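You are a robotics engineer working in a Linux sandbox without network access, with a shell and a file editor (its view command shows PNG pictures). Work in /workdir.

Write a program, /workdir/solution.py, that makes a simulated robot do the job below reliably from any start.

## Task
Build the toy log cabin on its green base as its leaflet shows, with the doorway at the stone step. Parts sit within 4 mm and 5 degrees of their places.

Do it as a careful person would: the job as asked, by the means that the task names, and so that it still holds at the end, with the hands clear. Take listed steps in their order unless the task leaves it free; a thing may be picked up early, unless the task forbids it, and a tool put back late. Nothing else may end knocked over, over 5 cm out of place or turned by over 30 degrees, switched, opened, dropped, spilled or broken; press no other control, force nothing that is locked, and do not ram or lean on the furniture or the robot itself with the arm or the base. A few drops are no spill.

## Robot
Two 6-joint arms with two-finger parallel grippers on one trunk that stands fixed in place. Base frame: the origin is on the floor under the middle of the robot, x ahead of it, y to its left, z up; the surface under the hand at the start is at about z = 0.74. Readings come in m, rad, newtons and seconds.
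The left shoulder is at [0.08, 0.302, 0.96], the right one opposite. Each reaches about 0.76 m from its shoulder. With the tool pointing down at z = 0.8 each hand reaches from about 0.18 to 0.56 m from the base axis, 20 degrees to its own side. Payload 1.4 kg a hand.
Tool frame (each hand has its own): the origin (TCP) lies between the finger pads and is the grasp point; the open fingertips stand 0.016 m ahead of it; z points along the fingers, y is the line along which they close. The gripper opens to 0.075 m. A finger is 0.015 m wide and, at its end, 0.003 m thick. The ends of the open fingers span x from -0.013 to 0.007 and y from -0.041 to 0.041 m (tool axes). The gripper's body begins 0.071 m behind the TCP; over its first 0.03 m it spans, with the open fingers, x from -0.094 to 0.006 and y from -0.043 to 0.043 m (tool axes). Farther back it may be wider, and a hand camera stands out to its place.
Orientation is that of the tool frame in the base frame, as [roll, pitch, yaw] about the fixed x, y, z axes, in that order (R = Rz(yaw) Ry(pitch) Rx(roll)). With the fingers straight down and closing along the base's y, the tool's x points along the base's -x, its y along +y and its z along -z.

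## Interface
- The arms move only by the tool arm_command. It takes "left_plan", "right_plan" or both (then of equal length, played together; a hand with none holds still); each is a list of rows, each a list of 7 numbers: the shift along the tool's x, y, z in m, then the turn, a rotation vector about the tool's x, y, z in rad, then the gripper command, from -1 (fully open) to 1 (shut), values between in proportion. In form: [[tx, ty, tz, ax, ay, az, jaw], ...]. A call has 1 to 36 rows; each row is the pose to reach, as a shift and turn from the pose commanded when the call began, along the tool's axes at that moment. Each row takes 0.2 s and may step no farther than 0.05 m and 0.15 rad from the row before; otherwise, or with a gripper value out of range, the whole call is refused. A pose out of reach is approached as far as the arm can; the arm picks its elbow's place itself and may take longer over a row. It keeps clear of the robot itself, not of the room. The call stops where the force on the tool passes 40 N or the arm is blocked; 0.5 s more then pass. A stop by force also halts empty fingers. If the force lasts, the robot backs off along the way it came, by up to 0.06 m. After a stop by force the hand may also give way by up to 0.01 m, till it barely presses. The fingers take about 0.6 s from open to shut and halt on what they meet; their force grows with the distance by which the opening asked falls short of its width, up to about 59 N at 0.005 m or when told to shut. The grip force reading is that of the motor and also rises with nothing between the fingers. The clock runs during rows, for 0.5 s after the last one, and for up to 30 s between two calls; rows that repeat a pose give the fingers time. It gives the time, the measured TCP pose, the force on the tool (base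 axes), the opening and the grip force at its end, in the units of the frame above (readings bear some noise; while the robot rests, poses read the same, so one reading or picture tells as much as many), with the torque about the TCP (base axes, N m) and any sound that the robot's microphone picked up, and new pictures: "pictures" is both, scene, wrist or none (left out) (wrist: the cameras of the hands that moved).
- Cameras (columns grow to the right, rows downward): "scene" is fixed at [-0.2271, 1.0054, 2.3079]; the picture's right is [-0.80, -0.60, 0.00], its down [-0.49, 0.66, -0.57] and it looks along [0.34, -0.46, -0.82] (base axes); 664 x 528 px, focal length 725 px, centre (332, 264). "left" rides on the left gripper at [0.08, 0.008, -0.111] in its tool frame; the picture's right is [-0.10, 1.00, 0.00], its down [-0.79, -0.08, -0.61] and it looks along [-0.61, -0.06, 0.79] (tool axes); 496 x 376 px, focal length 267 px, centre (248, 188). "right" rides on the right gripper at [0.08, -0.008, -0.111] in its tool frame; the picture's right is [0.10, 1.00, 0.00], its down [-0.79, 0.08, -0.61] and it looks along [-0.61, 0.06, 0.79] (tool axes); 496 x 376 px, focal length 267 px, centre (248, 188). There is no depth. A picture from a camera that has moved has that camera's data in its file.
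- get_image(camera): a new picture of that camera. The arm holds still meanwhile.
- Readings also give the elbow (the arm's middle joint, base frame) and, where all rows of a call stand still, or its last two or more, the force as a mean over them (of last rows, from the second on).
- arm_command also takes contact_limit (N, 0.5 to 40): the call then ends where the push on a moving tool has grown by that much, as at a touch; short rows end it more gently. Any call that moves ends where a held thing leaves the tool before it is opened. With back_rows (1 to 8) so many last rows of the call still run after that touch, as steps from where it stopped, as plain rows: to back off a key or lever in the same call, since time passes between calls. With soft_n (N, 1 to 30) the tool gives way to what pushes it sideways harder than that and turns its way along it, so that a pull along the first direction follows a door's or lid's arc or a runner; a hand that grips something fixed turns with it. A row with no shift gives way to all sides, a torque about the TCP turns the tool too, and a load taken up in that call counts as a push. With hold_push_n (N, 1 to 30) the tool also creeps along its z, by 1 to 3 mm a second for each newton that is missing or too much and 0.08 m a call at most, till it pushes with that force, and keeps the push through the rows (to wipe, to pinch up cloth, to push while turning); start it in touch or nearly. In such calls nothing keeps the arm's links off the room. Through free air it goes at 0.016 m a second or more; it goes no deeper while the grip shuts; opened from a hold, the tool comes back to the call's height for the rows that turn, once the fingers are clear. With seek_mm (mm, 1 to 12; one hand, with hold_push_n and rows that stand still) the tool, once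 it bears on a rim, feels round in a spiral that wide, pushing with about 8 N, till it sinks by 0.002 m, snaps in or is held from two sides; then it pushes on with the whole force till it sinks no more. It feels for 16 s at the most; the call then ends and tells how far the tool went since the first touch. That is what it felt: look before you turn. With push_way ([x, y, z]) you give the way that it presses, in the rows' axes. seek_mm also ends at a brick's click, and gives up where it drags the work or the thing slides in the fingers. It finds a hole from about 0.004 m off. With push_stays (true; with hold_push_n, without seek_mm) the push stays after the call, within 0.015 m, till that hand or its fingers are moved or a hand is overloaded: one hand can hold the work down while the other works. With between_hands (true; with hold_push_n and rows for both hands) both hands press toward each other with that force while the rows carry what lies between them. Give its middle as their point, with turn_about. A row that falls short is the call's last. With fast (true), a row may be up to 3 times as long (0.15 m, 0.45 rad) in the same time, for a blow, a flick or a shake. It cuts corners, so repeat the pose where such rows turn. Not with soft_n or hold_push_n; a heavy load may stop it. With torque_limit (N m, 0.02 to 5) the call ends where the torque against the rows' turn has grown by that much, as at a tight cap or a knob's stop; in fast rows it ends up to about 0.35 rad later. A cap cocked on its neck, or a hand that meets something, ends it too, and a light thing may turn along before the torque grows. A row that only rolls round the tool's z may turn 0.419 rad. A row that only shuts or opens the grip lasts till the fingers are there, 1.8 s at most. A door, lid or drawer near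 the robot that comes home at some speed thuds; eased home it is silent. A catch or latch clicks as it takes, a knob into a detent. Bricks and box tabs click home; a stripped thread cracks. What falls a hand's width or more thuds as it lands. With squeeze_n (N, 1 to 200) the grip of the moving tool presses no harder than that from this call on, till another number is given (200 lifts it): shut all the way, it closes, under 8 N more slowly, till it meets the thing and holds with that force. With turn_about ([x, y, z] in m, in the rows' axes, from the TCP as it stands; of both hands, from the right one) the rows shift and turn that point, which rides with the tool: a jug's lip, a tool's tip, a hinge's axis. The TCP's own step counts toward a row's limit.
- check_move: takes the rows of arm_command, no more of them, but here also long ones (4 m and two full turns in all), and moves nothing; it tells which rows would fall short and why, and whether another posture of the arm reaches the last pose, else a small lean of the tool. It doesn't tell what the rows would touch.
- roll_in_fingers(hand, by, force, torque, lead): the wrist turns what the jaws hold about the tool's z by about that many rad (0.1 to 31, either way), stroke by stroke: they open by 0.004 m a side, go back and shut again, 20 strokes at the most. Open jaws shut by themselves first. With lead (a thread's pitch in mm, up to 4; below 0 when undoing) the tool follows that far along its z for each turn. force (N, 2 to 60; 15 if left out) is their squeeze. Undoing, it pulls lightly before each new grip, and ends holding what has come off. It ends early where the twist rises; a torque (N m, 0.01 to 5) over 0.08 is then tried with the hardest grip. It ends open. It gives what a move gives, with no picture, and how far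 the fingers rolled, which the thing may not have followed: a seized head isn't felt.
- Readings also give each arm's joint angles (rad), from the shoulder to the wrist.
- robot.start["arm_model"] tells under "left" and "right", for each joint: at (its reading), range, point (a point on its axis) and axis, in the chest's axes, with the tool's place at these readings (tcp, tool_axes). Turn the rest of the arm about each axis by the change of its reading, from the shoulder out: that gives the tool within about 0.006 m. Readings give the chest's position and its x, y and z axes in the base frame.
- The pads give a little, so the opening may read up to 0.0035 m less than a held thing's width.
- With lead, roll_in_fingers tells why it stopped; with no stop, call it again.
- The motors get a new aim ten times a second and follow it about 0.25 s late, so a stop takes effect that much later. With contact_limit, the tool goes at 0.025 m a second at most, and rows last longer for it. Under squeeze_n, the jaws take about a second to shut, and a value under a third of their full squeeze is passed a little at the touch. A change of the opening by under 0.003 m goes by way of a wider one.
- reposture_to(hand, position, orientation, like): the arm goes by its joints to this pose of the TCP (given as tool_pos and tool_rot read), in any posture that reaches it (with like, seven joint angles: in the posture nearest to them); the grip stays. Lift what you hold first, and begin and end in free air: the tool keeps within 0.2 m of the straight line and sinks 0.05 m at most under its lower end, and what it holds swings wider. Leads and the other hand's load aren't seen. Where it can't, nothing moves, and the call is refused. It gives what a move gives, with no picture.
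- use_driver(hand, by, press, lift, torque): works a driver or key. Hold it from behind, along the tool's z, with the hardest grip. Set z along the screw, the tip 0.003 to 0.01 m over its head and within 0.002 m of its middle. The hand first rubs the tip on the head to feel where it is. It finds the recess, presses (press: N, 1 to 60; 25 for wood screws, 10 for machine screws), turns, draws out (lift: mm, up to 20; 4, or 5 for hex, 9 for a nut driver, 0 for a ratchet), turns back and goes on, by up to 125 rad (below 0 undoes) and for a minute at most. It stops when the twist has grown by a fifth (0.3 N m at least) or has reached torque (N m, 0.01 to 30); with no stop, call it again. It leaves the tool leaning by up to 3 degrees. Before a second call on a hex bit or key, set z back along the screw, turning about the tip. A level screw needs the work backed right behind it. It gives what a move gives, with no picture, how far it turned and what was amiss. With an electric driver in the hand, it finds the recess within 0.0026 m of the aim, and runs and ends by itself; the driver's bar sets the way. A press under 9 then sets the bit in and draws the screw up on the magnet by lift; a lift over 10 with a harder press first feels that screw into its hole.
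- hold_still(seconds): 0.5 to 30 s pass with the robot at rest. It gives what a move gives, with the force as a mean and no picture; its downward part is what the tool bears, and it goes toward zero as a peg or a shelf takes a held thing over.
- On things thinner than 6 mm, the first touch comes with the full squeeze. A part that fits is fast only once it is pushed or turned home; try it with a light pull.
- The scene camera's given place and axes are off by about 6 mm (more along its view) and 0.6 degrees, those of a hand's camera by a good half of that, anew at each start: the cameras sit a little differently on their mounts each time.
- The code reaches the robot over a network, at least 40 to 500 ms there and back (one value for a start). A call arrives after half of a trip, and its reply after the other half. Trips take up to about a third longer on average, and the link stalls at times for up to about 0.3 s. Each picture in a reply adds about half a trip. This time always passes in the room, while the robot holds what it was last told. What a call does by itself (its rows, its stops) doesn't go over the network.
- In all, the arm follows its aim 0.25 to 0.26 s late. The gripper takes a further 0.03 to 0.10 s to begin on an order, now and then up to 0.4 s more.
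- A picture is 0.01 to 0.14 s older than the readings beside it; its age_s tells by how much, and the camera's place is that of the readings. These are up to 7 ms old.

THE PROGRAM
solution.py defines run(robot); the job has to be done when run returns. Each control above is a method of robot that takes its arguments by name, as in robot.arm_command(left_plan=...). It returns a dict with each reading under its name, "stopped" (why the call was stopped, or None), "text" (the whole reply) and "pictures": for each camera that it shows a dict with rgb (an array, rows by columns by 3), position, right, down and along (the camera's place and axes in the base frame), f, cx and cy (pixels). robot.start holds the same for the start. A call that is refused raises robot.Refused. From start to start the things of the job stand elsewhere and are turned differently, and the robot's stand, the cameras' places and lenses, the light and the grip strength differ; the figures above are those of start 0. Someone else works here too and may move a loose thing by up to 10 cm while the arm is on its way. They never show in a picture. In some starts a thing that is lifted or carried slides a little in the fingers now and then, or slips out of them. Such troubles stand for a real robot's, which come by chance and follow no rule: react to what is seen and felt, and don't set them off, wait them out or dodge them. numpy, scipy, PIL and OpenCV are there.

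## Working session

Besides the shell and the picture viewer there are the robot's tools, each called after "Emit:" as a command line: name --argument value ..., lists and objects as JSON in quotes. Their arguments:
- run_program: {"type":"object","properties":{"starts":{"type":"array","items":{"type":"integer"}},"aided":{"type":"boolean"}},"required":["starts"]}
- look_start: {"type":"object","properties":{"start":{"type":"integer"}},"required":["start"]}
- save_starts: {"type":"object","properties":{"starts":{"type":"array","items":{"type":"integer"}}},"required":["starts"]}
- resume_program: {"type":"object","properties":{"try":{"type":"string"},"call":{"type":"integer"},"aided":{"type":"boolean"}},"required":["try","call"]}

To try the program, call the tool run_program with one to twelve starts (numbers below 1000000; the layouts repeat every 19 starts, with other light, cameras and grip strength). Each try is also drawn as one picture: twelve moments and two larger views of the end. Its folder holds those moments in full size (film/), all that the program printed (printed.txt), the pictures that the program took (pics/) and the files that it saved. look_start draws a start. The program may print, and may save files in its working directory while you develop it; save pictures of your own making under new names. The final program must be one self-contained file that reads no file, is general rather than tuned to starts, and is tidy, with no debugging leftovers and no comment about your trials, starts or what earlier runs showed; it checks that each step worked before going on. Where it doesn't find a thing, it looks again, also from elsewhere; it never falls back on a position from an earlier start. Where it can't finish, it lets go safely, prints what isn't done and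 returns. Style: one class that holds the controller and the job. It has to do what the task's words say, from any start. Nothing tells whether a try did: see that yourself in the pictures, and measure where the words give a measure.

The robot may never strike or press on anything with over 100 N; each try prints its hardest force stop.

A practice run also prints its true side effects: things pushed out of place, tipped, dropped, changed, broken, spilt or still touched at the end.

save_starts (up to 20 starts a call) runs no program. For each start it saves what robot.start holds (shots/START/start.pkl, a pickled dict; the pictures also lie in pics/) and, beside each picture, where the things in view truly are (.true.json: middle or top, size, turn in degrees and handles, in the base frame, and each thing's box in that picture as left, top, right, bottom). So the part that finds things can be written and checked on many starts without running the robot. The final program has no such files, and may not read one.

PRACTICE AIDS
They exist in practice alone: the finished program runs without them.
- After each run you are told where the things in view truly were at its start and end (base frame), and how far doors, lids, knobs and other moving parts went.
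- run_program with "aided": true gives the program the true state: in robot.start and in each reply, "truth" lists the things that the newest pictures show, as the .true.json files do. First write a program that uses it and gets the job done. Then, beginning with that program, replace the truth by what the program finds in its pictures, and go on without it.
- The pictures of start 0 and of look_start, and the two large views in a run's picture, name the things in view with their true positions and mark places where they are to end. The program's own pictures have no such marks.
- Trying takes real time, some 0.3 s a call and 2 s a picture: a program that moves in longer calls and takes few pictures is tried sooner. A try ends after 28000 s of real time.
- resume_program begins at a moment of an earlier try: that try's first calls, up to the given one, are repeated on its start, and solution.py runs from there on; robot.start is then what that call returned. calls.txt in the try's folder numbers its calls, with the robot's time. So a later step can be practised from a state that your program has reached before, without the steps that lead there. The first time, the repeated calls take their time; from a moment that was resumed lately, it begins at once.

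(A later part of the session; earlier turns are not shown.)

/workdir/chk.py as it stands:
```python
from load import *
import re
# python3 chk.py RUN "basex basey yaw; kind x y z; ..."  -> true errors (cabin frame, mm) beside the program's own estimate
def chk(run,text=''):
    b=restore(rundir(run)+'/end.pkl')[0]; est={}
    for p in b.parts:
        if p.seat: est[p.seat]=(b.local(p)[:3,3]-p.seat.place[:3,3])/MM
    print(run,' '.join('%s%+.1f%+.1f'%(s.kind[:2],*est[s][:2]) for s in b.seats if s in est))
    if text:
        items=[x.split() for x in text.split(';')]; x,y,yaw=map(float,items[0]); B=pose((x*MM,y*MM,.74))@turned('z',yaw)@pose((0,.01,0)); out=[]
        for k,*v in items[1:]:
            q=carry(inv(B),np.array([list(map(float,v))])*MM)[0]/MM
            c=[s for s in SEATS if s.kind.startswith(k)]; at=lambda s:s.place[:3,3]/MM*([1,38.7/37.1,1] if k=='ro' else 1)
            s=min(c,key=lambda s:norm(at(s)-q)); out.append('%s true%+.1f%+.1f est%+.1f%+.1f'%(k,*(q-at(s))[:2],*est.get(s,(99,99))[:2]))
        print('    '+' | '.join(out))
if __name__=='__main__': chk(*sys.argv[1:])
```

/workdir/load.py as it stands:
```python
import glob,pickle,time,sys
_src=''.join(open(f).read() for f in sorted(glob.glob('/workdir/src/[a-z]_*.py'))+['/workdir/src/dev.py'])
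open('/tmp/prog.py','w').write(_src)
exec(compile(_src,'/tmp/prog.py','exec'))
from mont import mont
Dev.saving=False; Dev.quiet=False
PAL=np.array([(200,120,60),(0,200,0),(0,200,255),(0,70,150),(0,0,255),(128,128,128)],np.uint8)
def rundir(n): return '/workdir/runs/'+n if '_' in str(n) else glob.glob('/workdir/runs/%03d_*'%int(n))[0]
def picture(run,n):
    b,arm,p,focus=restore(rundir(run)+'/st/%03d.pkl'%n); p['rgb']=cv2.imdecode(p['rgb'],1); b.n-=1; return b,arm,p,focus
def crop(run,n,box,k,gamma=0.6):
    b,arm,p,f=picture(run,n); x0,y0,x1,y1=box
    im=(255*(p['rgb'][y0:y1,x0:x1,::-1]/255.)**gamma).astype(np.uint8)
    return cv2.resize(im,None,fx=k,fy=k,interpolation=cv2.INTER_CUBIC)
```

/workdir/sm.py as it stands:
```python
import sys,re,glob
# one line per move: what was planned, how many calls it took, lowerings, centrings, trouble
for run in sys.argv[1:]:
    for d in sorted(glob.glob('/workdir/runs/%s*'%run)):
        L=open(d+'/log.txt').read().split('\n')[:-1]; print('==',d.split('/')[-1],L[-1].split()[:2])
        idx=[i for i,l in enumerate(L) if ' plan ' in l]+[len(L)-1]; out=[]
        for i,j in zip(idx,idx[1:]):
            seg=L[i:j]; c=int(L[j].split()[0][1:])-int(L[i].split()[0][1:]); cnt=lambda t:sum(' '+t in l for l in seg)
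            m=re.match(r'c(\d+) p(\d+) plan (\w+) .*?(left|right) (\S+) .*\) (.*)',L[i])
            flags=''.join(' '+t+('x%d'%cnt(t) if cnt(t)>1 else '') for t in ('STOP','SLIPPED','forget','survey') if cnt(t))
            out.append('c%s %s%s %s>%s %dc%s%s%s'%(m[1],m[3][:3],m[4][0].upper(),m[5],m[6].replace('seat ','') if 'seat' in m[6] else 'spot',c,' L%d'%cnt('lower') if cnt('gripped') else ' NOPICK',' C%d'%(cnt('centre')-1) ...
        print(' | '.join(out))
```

Emit:
run_program --starts '[2,7,14,15,16,17,18,28,29,30,32,46]'

```text
start 2: the program ran to its end; ended at 1848 s after 663 calls; force stops 0; side effects: none; picture: runs/017_start2/film.png
truly, at the start (base frame, m): cabin base middle [0.465, 0.015, 0.756], turned -90.0 degrees; short log middle [0.341, 0.412, 0.75], turned 56.0 degrees; short log middle [0.399, 0.526, 0.75], turned 36.0 degrees; long log middle [0.335, 0.243, 0.75], turned 86.0 degrees; medium log middle [0.386, -0.145, 0.75], turned 10.0 degrees; medium log middle [0.37, -0.213, 0.75], turned 3.0 degrees; short log middle [0.431, 0.385, 0.75], turned 27.0 degrees; short log middle [0.643, 0.354, 0.75], turned -170.0 degrees; long log middle [0.398, 0.248, 0.75], turned -87.0 degrees; medium log middle [0.366, -0.261, 0.75], turned 5.0 degrees; medium log middle [0.383, -0.312, 0.75], turned -1.0 degrees; long log middle [0.456, 0.239, 0.75], turned -86.0 degrees; long log middle [0.546, 0.278, 0.75], turned -89.0 degrees; gable middle [0.465, -0.372, 0.765], turned -82.0 degrees; roof panel middle [0.521, -0.206, 0.749], turned -103.0 degrees; gable middle [0.612, -0.434, 0.765], turned -96.0 degrees
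truly, at the end (base frame, m): cabin base middle [0.465, 0.015, 0.756], turned -90.0 degrees; short log middle [0.435, -0.039, 0.772], turned 90.0 degrees; short log middle [0.399, 0.526, 0.75], turned 36.0 degrees; long log middle [0.335, 0.243, 0.75], turned 86.0 degrees; medium log middle [0.442, -0.168, 0.75], turned 2.0 degrees; medium log middle [0.473, 0.07, 0.782], turned 0.0 degrees; short log middle [0.434, 0.071, 0.772], turned -90.0 degrees; short log middle [0.643, 0.354, 0.75], turned -170.0 degrees; long log middle [0.398, 0.248, 0.75], turned -87.0 degrees; medium log middle [0.441, -0.119, 0.75], turned -10.0 degrees; medium log middle [0.383, -0.312, 0.75], turned -1.0 degrees; long log middle [0.456, 0.239, 0.75], turned -86.0 degrees; long log middle [0.515, 0.015, 0.772], turned -90.0 degrees; gable middle [0.465, -0.372, 0.765], turned -82.0 degrees; roof panel middle [0.531, -0.212, 0.749], turned -113.0 degrees; gable middle [0.612, -0.434, 0.765], turned -96.0 degrees
solution.py:1065: RuntimeWarning: invalid value encountered in sqrt
  if np.sqrt(np.trace(doubt[:3, :3])) * view.focal / norm(place[:3, 3]) < 6:
Not finished: a medium log could not be set down. Not in place: medium log, long log, short log, short log, medium log, medium log, long log, long log, gable, gable, ridge beam, roof panel, roof panel, chimney
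pictures 212 calls 663 clock 1847.9 real 3379 parts 6

start 7: the program ran to its end; ended at 1120 s after 387 calls; force stops 0; side effects: none; picture: runs/017_start7/film.png
truly, at the start (base frame, m): cabin base middle [0.413, 0.0, 0.756], turned 90.0 degrees; short log middle [0.352, 0.501, 0.75], turned 136.0 degrees; short log middle [0.393, 0.419, 0.75], turned -115.0 degrees; long log middle [0.345, 0.276, 0.75], turned 92.0 degrees; medium log middle [0.436, -0.165, 0.75], turned 0.0 degrees; medium log middle [0.382, -0.214, 0.75], turned 3.0 degrees; short log middle [0.564, 0.395, 0.75], turned 161.0 degrees; short log middle [0.578, 0.501, 0.75], turned -139.0 degrees; long log middle [0.403, 0.222, 0.75], turned -84.0 degrees; medium log middle [0.374, -0.26, 0.75], turned -177.0 degrees; medium log middle [0.413, -0.319, 0.75], turned 9.0 degrees; long log middle [0.557, 0.241, 0.75], turned -82.0 degrees; long log middle [0.451, 0.282, 0.75], turned -87.0 degrees; gable middle [0.621, -0.34, 0.765], turned -91.0 degrees; roof panel middle [0.57, -0.224, 0.749], turned 81.0 degrees; gable middle [0.453, -0.383, 0.765], turned 92.0 degrees
truly, at the end (base frame, m): cabin base middle [0.413, 0.0, 0.756], turned 90.0 degrees; short log middle [0.442, -0.054, 0.772], turned 90.0 degrees; long log middle [0.442, 0.0, 0.811], turned -91.0 degrees; medium log middle [0.402, -0.054, 0.782], turned 1.0 degrees; short log middle [0.442, -0.054, 0.792], turned 90.0 degrees; long log middle [0.362, 0.0, 0.772], turned 90.0 degrees; medium log middle [0.401, -0.055, 0.802], turned 0.0 degrees; long log middle [0.362, 0.001, 0.811], turned 89.0 degrees; long log middle [0.362, 0.001, 0.792], turned 90.0 degrees; gable middle [0.402, -0.054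, 0.837], turned -90.0 degrees; roof panel middle [0.441, 0.0, 0.847], turned 90.0 degrees; gable middle [0.402, 0.056, 0.837], turned 89.0 degrees; roof panel middle [0.363, 0.001, 0.847], turned -90.0 degrees; ridge beam middle [0.402, 0.001, 0.864], turned 90.0 degrees; chimney middle [0.402, 0.001, 0.885], turned 179.0 degrees
pictures 178 calls 387 clock 1119.5 real 2323 parts 18

start 14: the program ran to its end; ended at 1194 s after 429 calls; force stops 0; side effects: none; picture: runs/017_start14/film.png
truly, at the start (base frame, m): cabin base middle [0.41, 0.111, 0.756], turned 17.0 degrees; short log middle [0.275, 0.544, 0.75], turned -58.0 degrees; short log middle [0.454, 0.588, 0.75], turned 164.0 degrees; long log middle [0.277, 0.346, 0.75], turned 74.0 degrees; medium log middle [0.31, -0.06, 0.75], turned -1.0 degrees; medium log middle [0.339, -0.109, 0.75], turned -3.0 degrees; short log middle [0.339, 0.543, 0.75], turned -75.0 degrees; short log middle [0.619, 0.497, 0.75], turned -64.0 degrees; long log middle [0.349, 0.39, 0.75], turned -81.0 degrees; medium log middle [0.352, -0.161, 0.75], turned 5.0 degrees; medium log middle [0.305, -0.237, 0.75], turned 21.0 degrees; long log middle [0.402, 0.35, 0.75], turned -89.0 degrees; long log middle [0.486, 0.427, 0.75], turned 76.0 degrees; gable middle [0.597, -0.347, 0.765], turned -70.0 degrees; roof panel middle [0.471, -0.161, 0.749], turned -91.0 degrees; gable middle [0.337, -0.366, 0.765], turned 170.0 degrees
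truly, at the end (base frame, m): cabin base middle [0.41, 0.111, 0.756], turned 17.0 degrees; long log middle [0.395, 0.159, 0.811], turned 17.0 degrees; medium log middle [0.354, 0.105, 0.782], turned -74.0 degrees; medium log middle [0.46, 0.137, 0.782], turned -73.0 degrees; short log middle [0.366, 0.066, 0.792], turned -163.0 degrees; short log middle [0.366, 0.066, 0.772], turned -164.0 degrees; long log middle [0.395, 0.159, 0.792], turned -163.0 degrees; medium log middle [0.354, 0.104, 0.802], turned 107.0 degrees; long log middle [0.395, 0.159, 0.772], turned 17.0 degrees; gable middle [0.355, 0.105, 0.837], turned 17.0 degrees; roof panel middle [0.419, 0.084, 0.847], turned 17.0 degrees; gable middle [0.46, 0.138, 0.837], turned -163.0 degrees; roof panel middle [0.396, 0.158, 0.847], turned 17.0 degrees; ridge beam middle [0.407, 0.122, 0.864], turned 17.0 degrees; chimney middle [0.407, 0.121, 0.885], turned -73.0 degrees
pictures 198 calls 429 clock 1194.0 real 2503 parts 18

start 15: the program ran to its end; ended at 1487 s after 547 calls; force stops 0; side effects: none; picture: runs/017_start15/film.png
truly, at the start (base frame, m): cabin base middle [0.462, -0.08, 0.756], turned -2.0 degrees; short log middle [0.362, 0.367, 0.75], turned -45.0 degrees; short log middle [0.407, 0.278, 0.75], turned -86.0 degrees; long log middle [0.353, 0.23, 0.75], turned 84.0 degrees; medium log middle [0.408, -0.244, 0.75], turned 11.0 degrees; medium log middle [0.424, -0.295, 0.75], turned -1.0 degrees; short log middle [0.559, 0.223, 0.75], turned 70.0 degrees; short log middle [0.494, 0.313, 0.75], turned -112.0 degrees; long log middle [0.454, 0.124, 0.75], turned -96.0 degrees; medium log middle [0.428, -0.37, 0.75], turned 1.0 degrees; medium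 log middle [0.433, -0.412, 0.75], turned -1.0 degrees; long log middle [0.505, 0.177, 0.75], turned -93.0 degrees; long log middle [0.624, 0.149, 0.75], turned -84.0 degrees; gable middle [0.491, -0.459, 0.765], turned -99.0 degrees; roof panel middle [0.567, -0.315, 0.749], turned -88.0 degrees; gable middle [0.572, -0.584, 0.765], turned 50.0 degrees
truly, at the end (base frame, m): cabin base middle [0.462, -0.08, 0.756], turned -2.0 degrees; short log middle [0.406, -0.107, 0.792], turned 178.0 degrees; short log middle [0.516, -0.112, 0.772], turned -2.0 degrees; medium log middle [0.518, -0.072, 0.802], turned 88.0 degrees; medium log middle [0.518, -0.072, 0.782], turned 88.0 degrees; short log middle [0.406, -0.107, 0.772], turned -3.0 degrees; short log middle [0.517, -0.112, 0.792], turned 178.0 degrees; long log middle [0.464, -0.029, 0.772], turned -2.0 degrees; medium log middle [0.407, -0.066, 0.782], turned 87.0 degrees; medium log middle [0.408, -0.068, 0.802], turned 88.0 degrees; long log middle [0.465, -0.03, 0.792], turned 177.0 degrees; long log middle [0.462, -0.11, 0.811], turned -3.0 degrees; gable middle [0.518, -0.073, 0.837], turned -3.0 degrees; roof panel middle [0.465, -0.031, 0.847], turned -3.0 degrees; gable middle [0.408, -0.067, 0.837], turned 177.0 degrees; roof panel middle [0.461, -0.109, 0.847], turned -3.0 degrees
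pictures 211 calls 547 clock 1487.3 real 2876 parts 18

start 16: the program ran to its end; ended at 1592 s after 554 calls; force stops 0; side effects: none; picture: runs/017_start16/film.png
truly, at the start (base frame, m): cabin base middle [0.504, -0.015, 0.756], turned -4.0 degrees; short log middle [0.317, 0.291, 0.75], turned -29.0 degrees; short log middle [0.312, 0.393, 0.75], turned -143.0 degrees; long log middle [0.329, 0.16, 0.75], turned -81.0 degrees; medium log middle [0.408, -0.177, 0.75], turned 3.0 degrees; medium log middle [0.394, -0.222, 0.75], turned -4.0 degrees; short log middle [0.507, 0.375, 0.75], turned 173.0 degrees; short log middle [0.592, 0.415, 0.75], turned -178.0 degrees; long log middle [0.382, 0.262, 0.75], turned 91.0 degrees; medium log middle [0.414, -0.289, 0.75], turned -13.0 degrees; medium log middle [0.371, -0.351, 0.75], turned 10.0 degrees; long log middle [0.447, 0.212, 0.75], turned -84.0 degrees; long log middle [0.5, 0.246, 0.75], turned -83.0 degrees; gable middle [0.511, -0.561, 0.765], turned -118.0 degrees; roof panel middle [0.537, -0.257, 0.749], turned -92.0 degrees; gable middle [0.369, -0.433, 0.765], turned -92.0 degrees
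truly, at the end (base frame, m): cabin base middle [0.504, -0.015, 0.756], turned -4.0 degrees; short log middle [0.447, -0.041, 0.792], turned 176.0 degrees; short log middle [0.448, -0.042, 0.772], turned 176.0 degrees; medium log middle [0.56, -0.009, 0.782], turned 86.0 degrees; medium log middle [0.45, -0.002, 0.782], turned 86.0 degrees; short log middle [0.557, -0.048, 0.772], turned 176.0 degrees; short log middle [0.557, -0.049, 0.792], turned 176.0 degrees; long log middle [0.508, 0.034, 0.792], turned -4.0 degrees; medium log middle [0.56, -0.009, 0.802], turned 86.0 degrees; medium log middle [0.45, -0.002, 0.802], turned 86.0 degrees; long log middle [0.503, -0.045, 0.811], turned -3.0 degrees; long log middle [0.507, 0.035, 0.772], turned 177.0 degrees; gable middle [0.561, -0.008, 0.837], turned -3.0 degrees; roof panel middle [0.508, 0.034, 0.847], turned -3.0 degrees; gable middle [0.451, -0.002, 0.837], turned -3.0 degrees; roof panel middle [0.503, -0.044, 0.847], turned 177.0 degrees
pictures 235 calls 554 clock 1591.6 real 2891 parts 18

start 17: the program ran to its end; ended at 973 s after 402 calls; force stops 0; side effects: none; picture: runs/017_start17/film.png
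truly, at the start (base frame, m): cabin base middle [0.323, 0.012, 0.756], turned -73.0 degrees; short log middle [0.241, 0.411, 0.75], turned 141.0 degrees; short log middle [0.245, 0.504, 0.75], turned 35.0 degrees; long log middle [0.225, 0.248, 0.75], turned -98.0 degrees; medium log middle [0.283, -0.15, 0.75], turned 1.0 degrees; medium log middle [0.302, -0.22, 0.75], turned 0.0 degrees; short log middle [0.361, 0.422, 0.75], turned 120.0 degrees; short log middle [0.565, 0.281, 0.75], turned 53.0 degrees; long log middle [0.292, 0.26, 0.75], turned -94.0 degrees; medium log middle [0.266, -0.266, 0.75], turned -2.0 degrees; medium log middle [0.294, -0.322, 0.75], turned -8.0 degrees; long log middle [0.35, 0.279, 0.75], turned -80.0 degrees; long log middle [0.419, 0.263, 0.75], turned -90.0 degrees; gable middle [0.343, -0.438, 0.765], turned -25.0 degrees; roof panel middle [0.426, -0.245, 0.749], turned -85.0 degrees; gable middle [0.255, -0.455, 0.765], turned -172.0 degrees
truly, at the end (base frame, m): cabin base middle [0.323, 0.012, 0.756], turned -73.0 degrees; long log middle [0.294, 0.004, 0.811], turned 107.0 degrees; medium log middle [0.316, 0.067, 0.782], turned 17.0 degrees; long log middle [0.37, 0.027, 0.772], turned 107.0 degrees; medium log middle [0.316, 0.067, 0.802], turned 17.0 degrees; long log middle [0.371, 0.026, 0.792], turned 107.0 degrees; long log middle [0.371, 0.027, 0.811], turned 107.0 degrees; gable middle [0.348, -0.038, 0.837], turned -73.0 degrees; roof panel middle [0.369, 0.026, 0.847], turned -74.0 degrees; gable middle [0.317, 0.067, 0.837], turned -74.0 degrees; roof panel middle [0.295, 0.004, 0.847], turned 106.0 degrees; ridge beam middle [0.332, 0.015, 0.864], turned -73.0 degrees; chimney middle [0.332, 0.015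, 0.885], turned -73.0 degrees
pictures 179 calls 402 clock 972.6 real 2075 parts 18

start 18: the program ran to its end; ended at 1134 s after 412 calls; force stops 0; side effects: none; picture: runs/017_start18/film.png
truly, at the start (base frame, m): cabin base middle [0.397, -0.071, 0.756], turned 175.0 degrees; short log middle [0.244, 0.322, 0.75], turned -9.0 degrees; short log middle [0.33, 0.332, 0.75], turned 104.0 degrees; long log middle [0.286, 0.142, 0.75], turned -97.0 degrees; medium log middle [0.326, -0.231, 0.75], turned -8.0 degrees; medium log middle [0.315, -0.294, 0.75], turned 0.0 degrees; short log middle [0.513, 0.306, 0.75], turned 136.0 degrees; short log middle [0.593, 0.229, 0.75], turned -60.0 degrees; long log middle [0.346, 0.15, 0.75], turned -92.0 degrees; medium log middle [0.333, -0.342, 0.75], turned 9.0 degrees; medium log middle [0.354, -0.443, 0.75], turned -6.0 degrees; long log middle [0.403, 0.165, 0.75], turned -93.0 degrees; long log middle [0.469, 0.136, 0.75], turned -102.0 degrees; gable middle [0.454, -0.551, 0.765], turned 178.0 degrees; roof panel middle [0.49, -0.356, 0.749], turned -84.0 degrees; gable middle [0.333, -0.516, 0.765], turned -81.0 degrees
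truly, at the end (base frame, m): cabin base middle [0.397, -0.071, 0.756], turned 175.0 degrees; long log middle [0.392, -0.121, 0.772], turned 175.0 degrees; medium log middle [0.451, -0.085, 0.802], turned 85.0 degrees; medium log middle [0.341, -0.075, 0.802], turned 85.0 degrees; long log middle [0.393, -0.12, 0.811], turned -5.0 degrees; medium log middle [0.341, -0.075, 0.782], turned 85.0 degrees; medium log middle [0.451, -0.085, 0.782], turned 85.0 degrees; long log middle [0.392, -0.12, 0.792], turned -5.0 degrees; gable middle [0.451, -0.084, 0.837], turned -4.0 degrees; roof panel middle [0.399, -0.042, 0.847], turned -4.0 degrees; gable middle [0.341, -0.076, 0.837], turned -4.0 degrees; roof panel middle [0.394, -0.119, 0.847], turned 176.0 degrees; ridge beam middle [0.397, -0.081, 0.864], turned -4.0 degrees; chimney middle [0.397, -0.08, 0.885], turned -96.0 degrees
pictures 191 calls 412 clock 1133.4 real 2306 parts 18

start 28: the program ran to its end; ended at 1114 s after 386 calls; force stops 0; side effects: none; picture: runs/017_start28/film.png
truly, at the start (base frame, m): cabin base middle [0.365, 0.115, 0.756], turned -90.0 degrees; short log middle [0.232, 0.533, 0.75], turned 112.0 degrees; short log middle [0.299, 0.477, 0.75], turned 170.0 degrees; long log middle [0.231, 0.28, 0.75], turned -95.0 degrees; medium log middle [0.258, -0.033, 0.75], turned -4.0 degrees; medium log middle [0.257, -0.1, 0.75], turned 4.0 degrees; short log middle [0.394, 0.533, 0.75], turned 78.0 degrees; short log middle [0.478, 0.487, 0.75], turned 89.0 degrees; long log middle [0.292, 0.331, 0.75], turned -91.0 degrees; medium log middle [0.25, -0.156, 0.75], turned 3.0 degrees; medium log middle [0.277, -0.198, 0.75], turned 0.0 degrees; long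 log middle [0.343, 0.348, 0.75], turned -82.0 degrees; long log middle [0.424, 0.33, 0.75], turned 105.0 degrees; gable middle [0.274, -0.262, 0.765], turned -83.0 degrees; roof panel middle [0.42, -0.146, 0.749], turned 93.0 degrees; gable middle [0.262, -0.375, 0.765], turned -67.0 degrees
truly, at the end (base frame, m): cabin base middle [0.365, 0.115, 0.756], turned -90.0 degrees; short log middle [0.334, 0.17, 0.772], turned 90.0 degrees; gable middle [0.374, 0.061, 0.837], turned -90.0 degrees; roof panel middle [0.412, 0.116, 0.847], turned 90.0 degrees; gable middle [0.373, 0.171, 0.837], turned 90.0 degrees; roof panel middle [0.335, 0.115, 0.847], turned 90.0 degrees; ridge beam middle [0.374, 0.116, 0.864], turned 90.0 degrees; chimney middle [0.375, 0.116, 0.885], turned 90.0 degrees; log cabin leaflet middle [0.639, 0.197, 0.873], turned -85.0 degrees
pictures 172 calls 386 clock 1114.1 real 2110 parts 18

start 29: the program ran to its end; ended at 1393 s after 575 calls; force stops 0; side effects: none; picture: runs/017_start29/film.png
truly, at the start (base frame, m): cabin base middle [0.353, 0.113, 0.756], turned -91.0 degrees; short log middle [0.214, 0.55, 0.75], turned -84.0 degrees; short log middle [0.358, 0.501, 0.75], turned -91.0 degrees; long log middle [0.229, 0.323, 0.75], turned -80.0 degrees; medium log middle [0.302, -0.042, 0.75], turned 9.0 degrees; medium log middle [0.289, -0.113, 0.75], turned -2.0 degrees; short log middle [0.321, 0.59, 0.75], turned 157.0 degrees; short log middle [0.471, 0.587, 0.75], turned -155.0 degrees; long log middle [0.3, 0.372, 0.75], turned -91.0 degrees; medium log middle [0.296, -0.169, 0.75], turned 4.0 degrees; medium log middle [0.283, -0.212, 0.75], turned -1.0 degrees; long log middle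 [0.34, 0.336, 0.75], turned -91.0 degrees; long log middle [0.4, 0.355, 0.75], turned -86.0 degrees; gable middle [0.266, -0.264, 0.765], turned -103.0 degrees; roof panel middle [0.447, -0.106, 0.749], turned -94.0 degrees; gable middle [0.502, -0.317, 0.765], turned -68.0 degrees
truly, at the end (base frame, m): cabin base middle [0.353, 0.113, 0.756], turned -91.0 degrees; short log middle [0.324, 0.169, 0.772], turned -92.0 degrees; medium log middle [0.364, 0.168, 0.782], turned -1.0 degrees; medium log middle [0.365, 0.167, 0.802], turned -2.0 degrees; long log middle [0.403, 0.111, 0.811], turned 89.0 degrees; medium log middle [0.362, 0.058, 0.782], turned -2.0 degrees; medium log middle [0.362, 0.057, 0.802], turned -2.0 degrees; long log middle [0.403, 0.112, 0.792], turned 88.0 degrees; long log middle [0.403, 0.111, 0.772], turned 89.0 degrees; gable middle [0.364, 0.168, 0.837], turned 89.0 degrees; roof panel middle [0.402, 0.112, 0.847], turned -91.0 degrees; gable middle [0.362, 0.058, 0.837], turned -91.0 degrees; roof panel middle [0.324, 0.114, 0.847], turned 89.0 degrees; ridge beam middle [0.364, 0.114, 0.864], turned -91.0 degrees; chimney middle [0.363, 0.114, 0.885], turned -1.0 degrees
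pictures 232 calls 575 clock 1392.8 real 2902 parts 18

start 30: the program ran to its end; ended at 2054 s after 749 calls; force stops 0; side effects: none; picture: runs/017_start30/film.png
truly, at the start (base frame, m): cabin base middle [0.49, 0.066, 0.756], turned -71.0 degrees; short log middle [0.334, 0.489, 0.75], turned 129.0 degrees; short log middle [0.458, 0.463, 0.75], turned 95.0 degrees; long log middle [0.301, 0.218, 0.75], turned -93.0 degrees; medium log middle [0.423, -0.102, 0.75], turned -3.0 degrees; medium log middle [0.381, -0.165, 0.75], turned 2.0 degrees; short log middle [0.424, 0.531, 0.75], turned -158.0 degrees; short log middle [0.518, 0.455, 0.75], turned 138.0 degrees; long log middle [0.358, 0.324, 0.75], turned -90.0 degrees; medium log middle [0.377, -0.212, 0.75], turned 1.0 degrees; medium log middle [0.38, -0.274, 0.75], turned -5.0 degrees; long log middle [0.434, 0.322, 0.75], turned -78.0 degrees; long log middle [0.507, 0.298, 0.75], turned 81.0 degrees; gable middle [0.348, -0.342, 0.765], turned 112.0 degrees; roof panel middle [0.513, -0.219, 0.749], turned -98.0 degrees; gable middle [0.642, -0.405, 0.765], turned -99.0 degrees
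truly, at the end (base frame, m): cabin base middle [0.49, 0.066, 0.756], turned -71.0 degrees; short log middle [0.445, 0.109, 0.772], turned 108.0 degrees; short log middle [0.48, 0.005, 0.772], turned 108.0 degrees; long log middle [0.54, 0.082, 0.792], turned -72.0 degrees; medium log middle [0.483, 0.122, 0.782], turned 18.0 degrees; medium log middle [0.518, 0.018, 0.782], turned 18.0 degrees; short log middle [0.481, 0.006, 0.792], turned 108.0 degrees; long log middle [0.538, 0.082, 0.772], turned 109.0 degrees; medium log middle [0.519, 0.018, 0.802], turned 18.0 degrees; long log middle [0.539, 0.081, 0.811], turned -71.0 degrees; gable middle [0.519, 0.016, 0.837], turned 108.0 degrees; roof panel middle [0.538, 0.081, 0.847], turned -71.0 degrees; gable middle [0.484, 0.121, 0.837], turned -71.0 degrees; roof panel middle [0.465, 0.056, 0.847], turned -71.0 degrees; ridge beam middle [0.501, 0.068, 0.864], turned 109.0 degrees; chimney middle [0.501, 0.068, 0.885], turned -71.0 degrees
pictures 293 calls 749 clock 2053.3 real 3946 parts 18

start 32: the program ran to its end; ended at 1662 s after 522 calls; force stops 0; side effects: none; picture: runs/017_start32/film.png
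truly, at the start (base frame, m): cabin base middle [0.392, 0.005, 0.756], turned -97.0 degrees; short log middle [0.318, 0.52, 0.75], turned -110.0 degrees; short log middle [0.266, 0.412, 0.75], turned -164.0 degrees; long log middle [0.216, 0.188, 0.75], turned -98.0 degrees; medium log middle [0.282, -0.152, 0.75], turned -1.0 degrees; medium log middle [0.276, -0.202, 0.75], turned 2.0 degrees; short log middle [0.356, 0.366, 0.75], turned 170.0 degrees; short log middle [0.506, 0.454, 0.75], turned 13.0 degrees; long log middle [0.297, 0.231, 0.75], turned -102.0 degrees; medium log middle [0.282, -0.248, 0.75], turned 3.0 degrees; medium log middle [0.281, -0.302, 0.75], turned 7.0 degrees; long log middle [0.369, 0.233, 0.75], turned -89.0 degrees; long log middle [0.449, 0.289, 0.75], turned -101.0 degrees; gable middle [0.33, -0.359, 0.765], turned -97.0 degrees; roof panel middle [0.426, -0.227, 0.749], turned -85.0 degrees; gable middle [0.355, -0.47, 0.765], turned 161.0 degrees
truly, at the end (base frame, m): cabin base middle [0.392, 0.005, 0.756], turned -97.0 degrees; short log middle [0.355, -0.046, 0.792], turned -97.0 degrees; short log middle [0.355, -0.046, 0.772], turned -97.0 degrees; long log middle [0.441, -0.002, 0.792], turned 83.0 degrees; medium log middle [0.394, -0.05, 0.802], turned -7.0 degrees; medium log middle [0.395, -0.051, 0.782], turned -7.0 degrees; long log middle [0.441, -0.002, 0.772], turned 83.0 degrees; long log middle [0.441, -0.002, 0.811], turned 82.0 degrees; gable middle [0.395, -0.051, 0.837], turned -98.0 degrees; roof panel middle [0.441, -0.001, 0.847], turned -98.0 degrees; gable middle [0.41, 0.059, 0.837], turned -98.0 degrees; roof panel middle [0.364, 0.009, 0.847], turned 82.0 degrees; ridge beam middle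 [0.402, 0.004, 0.864], turned -98.0 degrees; chimney middle [0.402, 0.003, 0.885], turned -97.0 degrees
pictures 246 calls 522 clock 1661.5 real 3020 parts 20

start 46: the program ran to its end; ended at 1088 s after 453 calls; force stops 0; side effects: none; picture: runs/017_start46/film.png
truly, at the start (base frame, m): cabin base middle [0.282, -0.017, 0.756], turned -95.0 degrees; short log middle [0.185, 0.395, 0.75], turned -69.0 degrees; short log middle [0.243, 0.324, 0.75], turned 27.0 degrees; long log middle [0.18, 0.199, 0.75], turned -77.0 degrees; medium log middle [0.211, -0.18, 0.75], turned 0.0 degrees; medium log middle [0.208, -0.251, 0.75], turned -17.0 degrees; short log middle [0.264, 0.424, 0.75], turned -95.0 degrees; short log middle [0.329, 0.334, 0.75], turned 9.0 degrees; long log middle [0.242, 0.201, 0.75], turned -94.0 degrees; medium log middle [0.258, -0.319, 0.75], turned 3.0 degrees; medium log middle [0.232, -0.393, 0.75], turned -3.0 degrees; long log middle [0.315, 0.203, 0.75], turned -92.0 degrees; long log middle [0.425, 0.211, 0.75], turned -103.0 degrees; gable middle [0.392, -0.422, 0.765], turned 38.0 degrees; roof panel middle [0.467, -0.208, 0.749], turned 2.0 degrees; gable middle [0.299, -0.531, 0.765], turned -86.0 degrees
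truly, at the end (base frame, m): cabin base middle [0.282, -0.017, 0.756], turned -95.0 degrees; long log middle [0.332, -0.021, 0.811], turned 84.0 degrees; medium log middle [0.286, -0.072, 0.782], turned -6.0 degrees; long log middle [0.331, -0.021, 0.772], turned 85.0 degrees; long log middle [0.331, -0.022, 0.792], turned 85.0 degrees; gable middle [0.298, 0.037, 0.837], turned 84.0 degrees; roof panel middle [0.331, -0.021, 0.847], turned -96.0 degrees; gable middle [0.287, -0.072, 0.837], turned -96.0 degrees; roof panel middle [0.254, -0.014, 0.847], turned 84.0 degrees; ridge beam middle [0.293, -0.017, 0.864], turned -96.0 degrees; chimney middle [0.293, -0.017, 0.885], turned -5.0 degrees
pictures 198 calls 452 clock 1087.5 real 2289 parts 18
```

```bash
cd /workdir
python3 sm.py 017 | sed -E 's/ (sho|lon|med)[LR] [0-9.]+>[0-9]+ [12][0-9]c L1( C[12])? \|/ ./g; s/c[0-9]+ \. /./g'
```

```text
== 017_start14 ['c429', 'p198']
c15 shoL 0.2>0 3c NOPICK forget surveyx2 | .........c161 medR 0.1>9 27c L2 forget survey | ..c216 gabR 3.5>spot 12c L0 STOP SLIPPED forget surveyx2 | c228 gabR 3.4>spot 12c L1 | c240 gabL 0.0>12 21c L1 C2 | c261 gabR 0.3>13 31c L2 C2 | c292 ridL 0.7>14 51c L3 C1 | c343 rooR 0.0>15 20c L1 C1 | c363 rooR 6.1>spot 14c L1 | c377 rooL 0.1>16 22c L1 C2 | c399 chiL 0.0>17 30c L2 C2
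== 017_start15 ['c547', 'p211']
c16 shoL 5.4>0 38c L2 forget survey | c54 lonL 0.4>1 2c NOPICK | ....c124 shoL 6.0>5 32c L2 | c156 lonL 0.3>6 28c L1 C1 forget survey | .....c278 gabR 0.3>12 24c L1 | c302 gabR 2.5>13 23c L1 C2 | c325 ridL 8.4>14 105c L5 | c430 rooR 1.6>15 17c L1 | c447 rooR 9.3>spot 15c L1 forget survey | c462 rooR 0.0>16 27c L2 C1 | c489 chiL 6.5>17 58c L3
== 017_start16 ['c554', 'p235']
c28 shoL 5.0>0 28c L1 C2 forget surveyx3 | c56 lonL 0.4>1 14c L1 forget survey | c70 shoL 0.4>2 29c L2 C1 forget survey | c99 medR 1.7>3 34c L2 | c133 medR 0.0>4 25c L1 forget surveyx4 | c158 shoL 5.0>5 23c L1 C2 forget survey | c181 lonL 0.3>6 34c L1 C2 forget surveyx13 | c215 shoL 0.3>7 19c L1 forget survey | c234 medR 1.8>8 31c L2 C2 | ...c325 gabR 6.5>12 25c L1 | c350 gabR 0.1>13 37c L1 C1 | c387 ridL 1.0>14 72c L4 forget survey | c459 rooR 3.8>spot 14c L1 | c473 rooL 0.0>15 19c L1 | c492 rooR 7.0>spot 14c L1 | c506 rooR 0.0>16 17c L1 | c523 chiL 1.1>17 31c L2
== 017_start17 ['c402', 'p179']
............c224 gabR 0.0>12 13c L1 | c237 gabR 0.1>13 16c L1 C1 | c253 ridL 0.0>14 27c L2 C2 | c280 rooR 0.9>15 31c L2 C2 forget survey | c311 rooR 0.0>16 47c L4 C1 | c358 chiL 0.0>17 44c L2
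== 017_start18 ['c412', 'p191']
.c42 lonR 0.2>1 26c L1 forgetx2 surveyx5 | ........c208 lonL 0.0>10 25c L1 C2 forget survey | c233 lonL 0.3>11 20c L1 forget survey | c253 gabR 0.0>12 16c L1 | c269 gabR 0.0>13 20c L1 | c289 ridR 6.4>spot 15c L1 | c304 ridR 0.0>14 27c L2 C2 | c331 rooR 0.8>15 19c L1 | c350 rooR 2.5>16 30c L2 C2 | c380 chiL 0.4>17 32c L2
== 017_start2 ['c663', 'p212']
...c62 medR 0.6>3 56c L1 forgetx47 surveyx30 | c118 medL 3.0>4 39c NOPICK forgetx59 surveyx30 | c157 medR 0.3>4 40c NOPICK forgetx47 surveyx30 | c197 medR 0.0>4 466c L0 forgetx8
== 017_start28 ['c386', 'p172']
............c210 gabR 3.5>spot 13c L1 | c223 gabL 0.0>12 14c L1 | c237 gabR 2.0>13 25c L1 C2 | c262 ridL 0.0>14 53c L3 C1 | c315 rooL 1.6>15 20c L1 C1 | c335 rooR 5.5>16 22c L1 C2 | c357 chiL 0.3>17 29c L2 C1
== 017_start29 ['c575', 'p232']
......c126 shoL 0.8>6 33c L2 C2 | .....c242 gabR 2.4>12 22c L1 | c264 gabR 0.0>13 21c L1 C1 | c285 ridL 0.0>14 61c L4 | c346 ridL 0.0>14 119c L12 C2 | c465 rooL 0.8>15 48c L4 | c513 rooR 1.0>16 33c L2 C1 | c546 chiL 0.0>17 2c NOPICK | c548 chiL 0.3>17 27c L2
== 017_start30 ['c749', 'p293']
..........c198 lonL 0.3>10 2c NOPICK | c200 lonL 0.3>10 22c L1 C1 forget survey | .c237 gabR 0.5>12 98c L4 | .c355 gabR 2.5>12 14c L1 | c369 gabR 1.6>13 70c L3 C2 | c439 gabL 0.0>13 34c L3 C1 | c473 gabL 1.0>12 19c L1 | c492 ridL 1.5>14 136c L12 C2 | c628 rooR 7.2>spot 12c L1 | c640 rooL 3.9>15 29c L2 C2 | c669 rooR 6.3>16 35c L2 forget surveyx4 | c704 chiL 13.3>spot 1c NOPICK | c705 chiL 15.3>spot 17c L1 | c722 chiL 0.3>17 27c L2 C1
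== 017_start32 ['c522', 'p246']
...c88 medL 0.9>3 34c NOPICK forget surveyx30 | .....c218 medL 1.1>8 28c L2 | ...c308 gabR 0.3>12 22c L1 C2 | c330 gabR 0.0>13 13c L1 | c343 ridL 0.0>14 30c L2 C1 | c373 rooR 1.8>15 55c L3 | c428 rooR 5.0>16 72c L5 surveyx7 | c500 chiL 4.0>17 22c L2
== 017_start46 ['c452', 'p198']
..c51 lonL 15.5>spot 11c L1 | c62 shoL 0.4>2 4c NOPICK STOPx2 | ..c109 medR 0.3>4 25c L2 C1 forget survey | ..c165 shoL 11.3>spot 14c L1 | c179 shoL 0.0>7 26c L2 C1 | ....c277 gabR 0.0>12 18c L1 forget survey | c295 gabR 0.0>13 15c L1 | c310 ridL 0.0>14 33c L2 C1 | c343 rooR 0.3>15 23c L2 C1 | c366 rooR 0.9>16 33c L3 | c399 chiL 0.0>17 53c L2 C1
== 017_start7 ['c387', 'p178']
............c215 gabR 0.2>12 16c L1 | c231 gabR 0.4>13 26c L1 C1 | c257 ridL 5.2>14 45c L4 C1 | c302 rooR 1.9>15 18c L1 | c320 rooL 8.8>spot 12c L1 | c332 rooL 0.0>16 19c L1 C1 | c351 chiL 1.8>17 36c L3
```

```bash
cd /workdir && ls runs/017_start2 runs/017_start15; cat > t017.py <<'E'
from chk import *
T={7:'413 0 90; lo 442 0 811; me 402 -54 782; lo 362 0 772; me 401 -55 802; lo 362 1 811; ga 402 -54 837; ro 441 0 847; ga 402 56 837; ro 363 1 847; ri 402 1 864; ch 402 1 885',
14:'410 111 17; lo 395 159 811; me 354 105 782; me 460 137 782; sh 366 66 792; me 354 104 802; ga 355 105 837; ro 419 84 847; ga 460 138 837; ro 396 158 847; ri 407 122 864; ch 407 121 885',
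15:'462 -80 -2; sh 406 -107 792; sh 516 -112 772; me 518 -72 802; me 518 -72 782; sh 517 -112 792; lo 464 -29 772; me 407 -66 782; me 408 -68 802; lo 465 -30 792; lo 462 -110 811; ga 518 -73 837; ro 465 -31 847; ga 408 -67 837; ro 461 -109 847',
16:'504 -15 -4; sh 447 -41 792; me 560 -9 802; me 450 -2 802; lo 503 -45 811; ga 561 -8 837; ro 508 34 847; ga 451 -2 837; ro 503 -44 847',
17:'323 12 -73; lo 294 4 811; me 316 67 802; lo 371 27 811; ga 348 -38 837; ro 369 26 847; ga 317 67 837; ro 295 4 847; ri 332 15 864; ch 332 15 885',
18:'397 -71 175; me 451 -85 802; me 341 -75 802; lo 393 -120 811; ga 451 -84 837; ro 399 -42 847; ga 341 -76 837; ro 394 -119 847; ri 397 -81 864; ch 397 -80 885',
28:'365 115 -90; ga 374 61 837; ro 412 116 847; ga 373 171 837; ro 335 115 847; ri 374 116 864; ch 375 116 885',
29:'353 113 -91; me 365 167 802; lo 403 111 811; me 362 57 802; ga 364 168 837; ro 402 112 847; ga 362 58 837; ro 324 114 847; ri 364 114 864; ch 363 114 885',
30:'490 66 -71; lo 540 82 792; me 519 18 802; lo 539 81 811; ga 519 16 837; ro 538 81 847; ga 484 121 837; ro 465 56 847; ri 501 68 864; ch 501 68 885',
32:'392 5 -97; me 394 -50 802; lo 441 -2 811; ga 395 -51 837; ro 441 -1 847; ga 410 59 837; ro 364 9 847; ri 402 4 864; ch 402 3 885',
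46:'282 -17 -95; lo 332 -21 811; ga 298 37 837; ro 331 -21 847; ga 287 -72 837; ro 254 -14 847; ri 293 -17 864; ch 293 -17 885'}
for s in T: chk('017_start%d'%s,T[s])
E
python3 t017.py | sed 's/ true/ /g; s/ est/ e/g'
```

```text
runs/017_start15:
calls.pkl
calls.txt
end.pkl
film
film.png
live.txt
log.txt
pics
printed.txt
solution.py
st
start.pkl

runs/017_start2:
calls.pkl
calls.txt
end.pkl
film
film.png
live.txt
log.txt
pics
printed.txt
solution.py
st
start.pkl
017_start7 sh+0.2+0.2 sh+0.4-0.4 lo-0.7+0.7 me-0.2+0.8 me-0.2+0.5 sh+0.2+0.5 sh+0.6+0.5 lo-0.5+0.7 me-0.5+0.4 me-1.0+1.1 lo+0.2+0.2 lo-0.5+0.6 ga+0.0+0.0 ga-0.9+0.4 ri-0.1-0.0 ro-0.8+0.8 ro+0.1-0.6 ch+0.2+0.7
    lo +0.0+1.0 e+0.2+0.2 | me +1.0+1.0 e-0.2+0.5 | lo -0.0+1.0 e-0.7+0.7 | me -0.0+2.0 e-1.0+1.1 | lo +1.0+1.0 e-0.5+0.6 | ga +1.0+1.0 e-0.9+0.4 | ro +0.0+0.7 e-0.8+0.8 | ga +1.0+1.0 e+0.0+0.0 | ro +1.0+1.3 e+0.1-0.6 | ri +1.0+1.0 e-0.1-0.0 | ch +1.0+1.0 e+0.2+0.7
017_start14 sh+0.3+0.1 lo-0.3+0.6 sh-0.3+0.9 me+0.4+0.6 me-0.6+0.9 sh-0.4+0.1 lo-0.6+0.1 sh-1.0+0.3 me+0.4+0.3 me-0.7+0.6 lo-0.5+0.9 lo-0.1+0.3 ga+0.2+0.9 ga+0.3+1.0 ri-0.3+0.8 ro-0.0+1.3 ro+0.5+0.8 ch-0.5+0.8
    lo -0.3+0.3 e-0.1+0.3 | me -0.3+0.6 e-0.6+0.9 | me +0.4+0.2 e+0.4+0.6 | sh -0.2-0.2 e-1.0+0.3 | me -0.6-0.3 e-0.7+0.6 | ga +0.6+0.3 e+0.3+1.0 | ro +0.7+0.2 e-0.0+1.3 | ga +0.7+1.2 e+0.2+0.9 | ro +0.4+0.3 e+0.5+0.8 | ri +0.3+1.4 e-0.3+0.8 | ch +0.1+0.4 e-0.5+0.8
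017_start15 sh+0.0+0.1 lo-0.8+1.2 sh-0.6-0.0 me+0.4+0.3 me-0.6+1.0 sh+0.3+0.6 lo-0.3-0.0 sh-0.2+0.4 me+0.4+0.1 me+0.1-0.1 lo-0.7-0.7 lo+0.5-0.9 ga+1.0-0.9 ga+0.5+0.2 ri+0.6-0.6 ro+0.1-0.1 ro-0.4-0.1 ch+0.7-0.3
    sh -0.0+1.1 e-0.2+0.4 | sh +0.1-0.1 e+0.0+0.1 | me +0.7-0.1 e+0.4+0.1 | me +0.7-0.1 e+0.4+0.3 | sh +1.1-0.1 e+0.3+0.6 | lo +0.2+1.0 e-0.8+1.2 | me -0.5+2.1 e-0.6+1.0 | me +0.6+0.1 e+0.1-0.1 | lo +1.3+0.1 e-0.3-0.0 | lo +1.0+0.0 e+0.5-0.9 | ga +0.7-1.0 e+1.0-0.9 | ro +1.3+0.4 e+0.1-0.1 | ga +0.6+1.1 e+0.5+0.2 | ro +0.0-0.3 e-0.4-0.1
017_start16 sh-0.6-0.2 lo-0.8+0.1 sh+0.1-0.8 me-0.4-0.3 me-0.7-1.0 sh+0.3-0.9 lo-0.4-1.6 sh-0.9-0.3 me-0.4+0.1 me-0.9-1.0 lo-0.4+0.2 lo+0.2-0.5 ga+0.6+0.8 ga+0.6-0.5 ri+1.1+0.2 ro-0.3+0.1 ro+0.3+0.6 ch+0.9+1.0
    sh -0.0+0.1 e-0.9-0.3 | me +0.4-0.1 e-0.4+0.1 | me +0.2-0.8 e-0.9-1.0 | lo +1.1+0.0 e+0.2-0.5 | ga +1.4+1.0 e+0.6+0.8 | ro +0.6+0.5 e-0.3+0.1 | ga +1.2-0.7 e+0.6-0.5 | ro +1.0-0.3 e+0.3+0.6
017_start17 lo-0.4-0.6 sh-0.7+1.1 sh-0.1-0.6 me-0.2+0.9 me-0.4-0.0 lo-0.6-0.6 sh+0.1+1.6 sh-0.5-0.3 me-0.7+0.5 me+0.1-0.5 lo-0.9-0.2 lo-1.3+0.2 ga-0.3-1.3 ga+0.3+0.7 ri-0.9-0.4 ro-0.3-1.1 ro-0.9-0.2 ch-1.0-0.2
    lo -0.8-0.1 e-1.3+0.2 | me +0.4-0.6 e+0.1-0.5 | lo -0.3+0.3 e-0.9-0.2 | ga +0.1-0.7 e-0.3-1.3 | ro +0.1-0.6 e-0.3-1.1 | ga +0.6+0.3 e+0.3+0.7 | ro -0.5-0.4 e-0.9-0.2 | ri -0.2-0.5 e-0.9-0.4 | ch -0.2-0.5 e-1.0-0.2
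017_start18 sh+0.3+0.9 lo+0.9+0.0 sh+0.8+0.0 me+0.1-0.5 me+0.3-0.7 sh+0.8-0.3 lo+0.6-0.3 sh+0.2-0.8 me+0.1-0.9 me+0.4-0.9 lo+0.2-0.3 lo+0.6-0.4 ga+0.2-0.9 ga+0.1+0.8 ri-0.4+0.3 ro+1.0-0.6 ro-0.8-0.5 ch-0.3-0.3
    me -0.0-0.8 e+0.1-0.9 | me +0.4-1.1 e+0.4-0.9 | lo -0.3-0.8 e+0.6-0.4 | ga +0.1-1.8 e+0.2-0.9 | ro +0.5-0.4 e+1.0-0.6 | ga +0.4-0.1 e+0.1+0.8 | ro -1.2-0.6 e-0.8-0.5 | ri -0.9-0.0 e-0.4+0.3 | ch -0.8-1.0 e-0.3-0.3
017_start28 lo-0.4-0.8 sh-0.4+0.2 sh-0.1-0.4 me-0.3-0.4 me-0.9+0.1 lo-0.2-0.7 sh+0.0+0.5 sh-1.4-0.8 me-0.9-0.4 me-0.5+0.1 lo-1.0-1.1 lo-0.5-1.1 ga-0.7-1.9 ga-0.8-1.1 ri-0.5-0.5 ro-0.5-2.3 ro+0.5-1.4 ch-0.2-0.5
    ga -1.0-1.0 e-0.8-1.1 | ro -1.0-1.7 e-0.5-2.3 | ga -1.0-2.0 e-0.7-1.9 | ro +0.0-1.3 e+0.5-1.4 | ri -1.0-1.0 e-0.5-0.5 | ch -1.0+0.0 e-0.2-0.5
017_start29 lo+0.6-0.6 sh-0.5-0.9 sh-0.3+0.2 me-0.1-0.9 me+0.6+0.2 lo-0.4-0.6 sh+0.6+0.6 sh-0.7+0.4 me+0.3-0.5 me+0.9+0.1 lo+1.0-0.7 lo+0.1+0.5 ga-0.4-0.6 ga+0.3-0.5 ri-0.6+0.3 ro-0.1-0.9 ro+0.1-0.2 ch-1.3-0.0
    me +0.8+1.1 e+0.3-0.5 | lo +1.1+0.0 e+1.0-0.7 | me +0.8-0.0 e+0.9+0.1 | ga -0.2+0.0 e-0.4-0.6 | ro +0.1+0.3 e-0.1-0.9 | ga -0.2-0.0 e+0.3-0.5 | ro -0.5-0.3 e+0.1-0.2 | ri -1.2+1.0 e-0.6+0.3 | ch -1.2-0.0 e-1.3-0.0
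017_start30 lo+0.4+0.9 sh-0.6+0.9 sh-0.3+0.3 me-0.5+1.5 me-0.6+1.4 lo-0.1+3.8 sh-1.0+2.2 sh-0.8+2.5 me-0.3+2.5 me+0.2+1.5 lo+0.8+0.9 lo-0.1+1.6 ga+1.4+1.6 ga+0.3+1.2 ri+1.0+1.2 ro+0.7+1.1 ro+0.8+0.7 ch+1.6+0.7
    lo +1.2+2.5 e-0.1+3.8 | me -0.2+1.8 e-0.3+2.5 | lo +1.8+1.2 e+0.8+0.9 | ga +1.7+1.1 e+1.4+1.6 | ro +1.4+1.6 e+0.7+1.1 | ga +1.0+2.2 e+0.3+1.2 | ro +1.3+1.8 e+0.8+0.7 | ri +1.7+1.1 e+1.0+1.2 | ch +1.7+1.1 e+1.6+0.7
017_start32 lo+0.4+0.0 sh+0.3-0.8 sh+1.0-0.1 me-0.8-0.8 me+0.7-0.1 lo+0.7-0.1 sh+0.1-0.6 sh+0.6-0.7 me+0.1+0.0 me+0.6-0.8 lo+1.2+0.0 lo-0.1-0.2 ga-0.4+1.1 ga+0.3-0.0 ri+0.6+0.6 ro-0.2-0.1 ro+0.8+0.4 ch+1.6+0.2
    me -0.7-1.3 e+0.6-0.8 | lo +1.0-0.5 e+1.2+0.0 | ga +0.2-0.2 e+0.3-0.0 | ro -0.0+0.7 e-0.2-0.1 | ga -0.8+1.3 e-0.4+1.1 | ro -0.6+0.4 e+0.8+0.4 | ri -0.2+0.0 e+0.6+0.6 | ch +0.8+0.2 e+1.6+0.2
017_start46 lo-0.5-0.5 sh+0.1+1.0 sh+0.3+0.4 me-0.1+0.3 me-0.2+0.6 lo+1.0-0.1 sh+0.8+0.0 sh+0.4+0.5 me+0.2-0.6 me-0.3+0.1 lo-0.7-0.6 lo+0.2+0.1 ga-0.0+1.2 ga+0.4+0.1 ri-1.0+0.7 ro-0.3+0.1 ro+0.2+0.6 ch-0.7+0.7
    lo -0.4+0.2 e-0.7-0.6 | ga -0.2+1.2 e-0.0+1.2 | ro -0.3+0.5 e-0.3+0.1 | ga -0.6-0.2 e+0.4+0.1 | ro -0.5+0.5 e+0.2+0.6 | ri -1.0+1.0 e-1.0+0.7 | ch -1.0+1.0 e-0.7+0.7
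```

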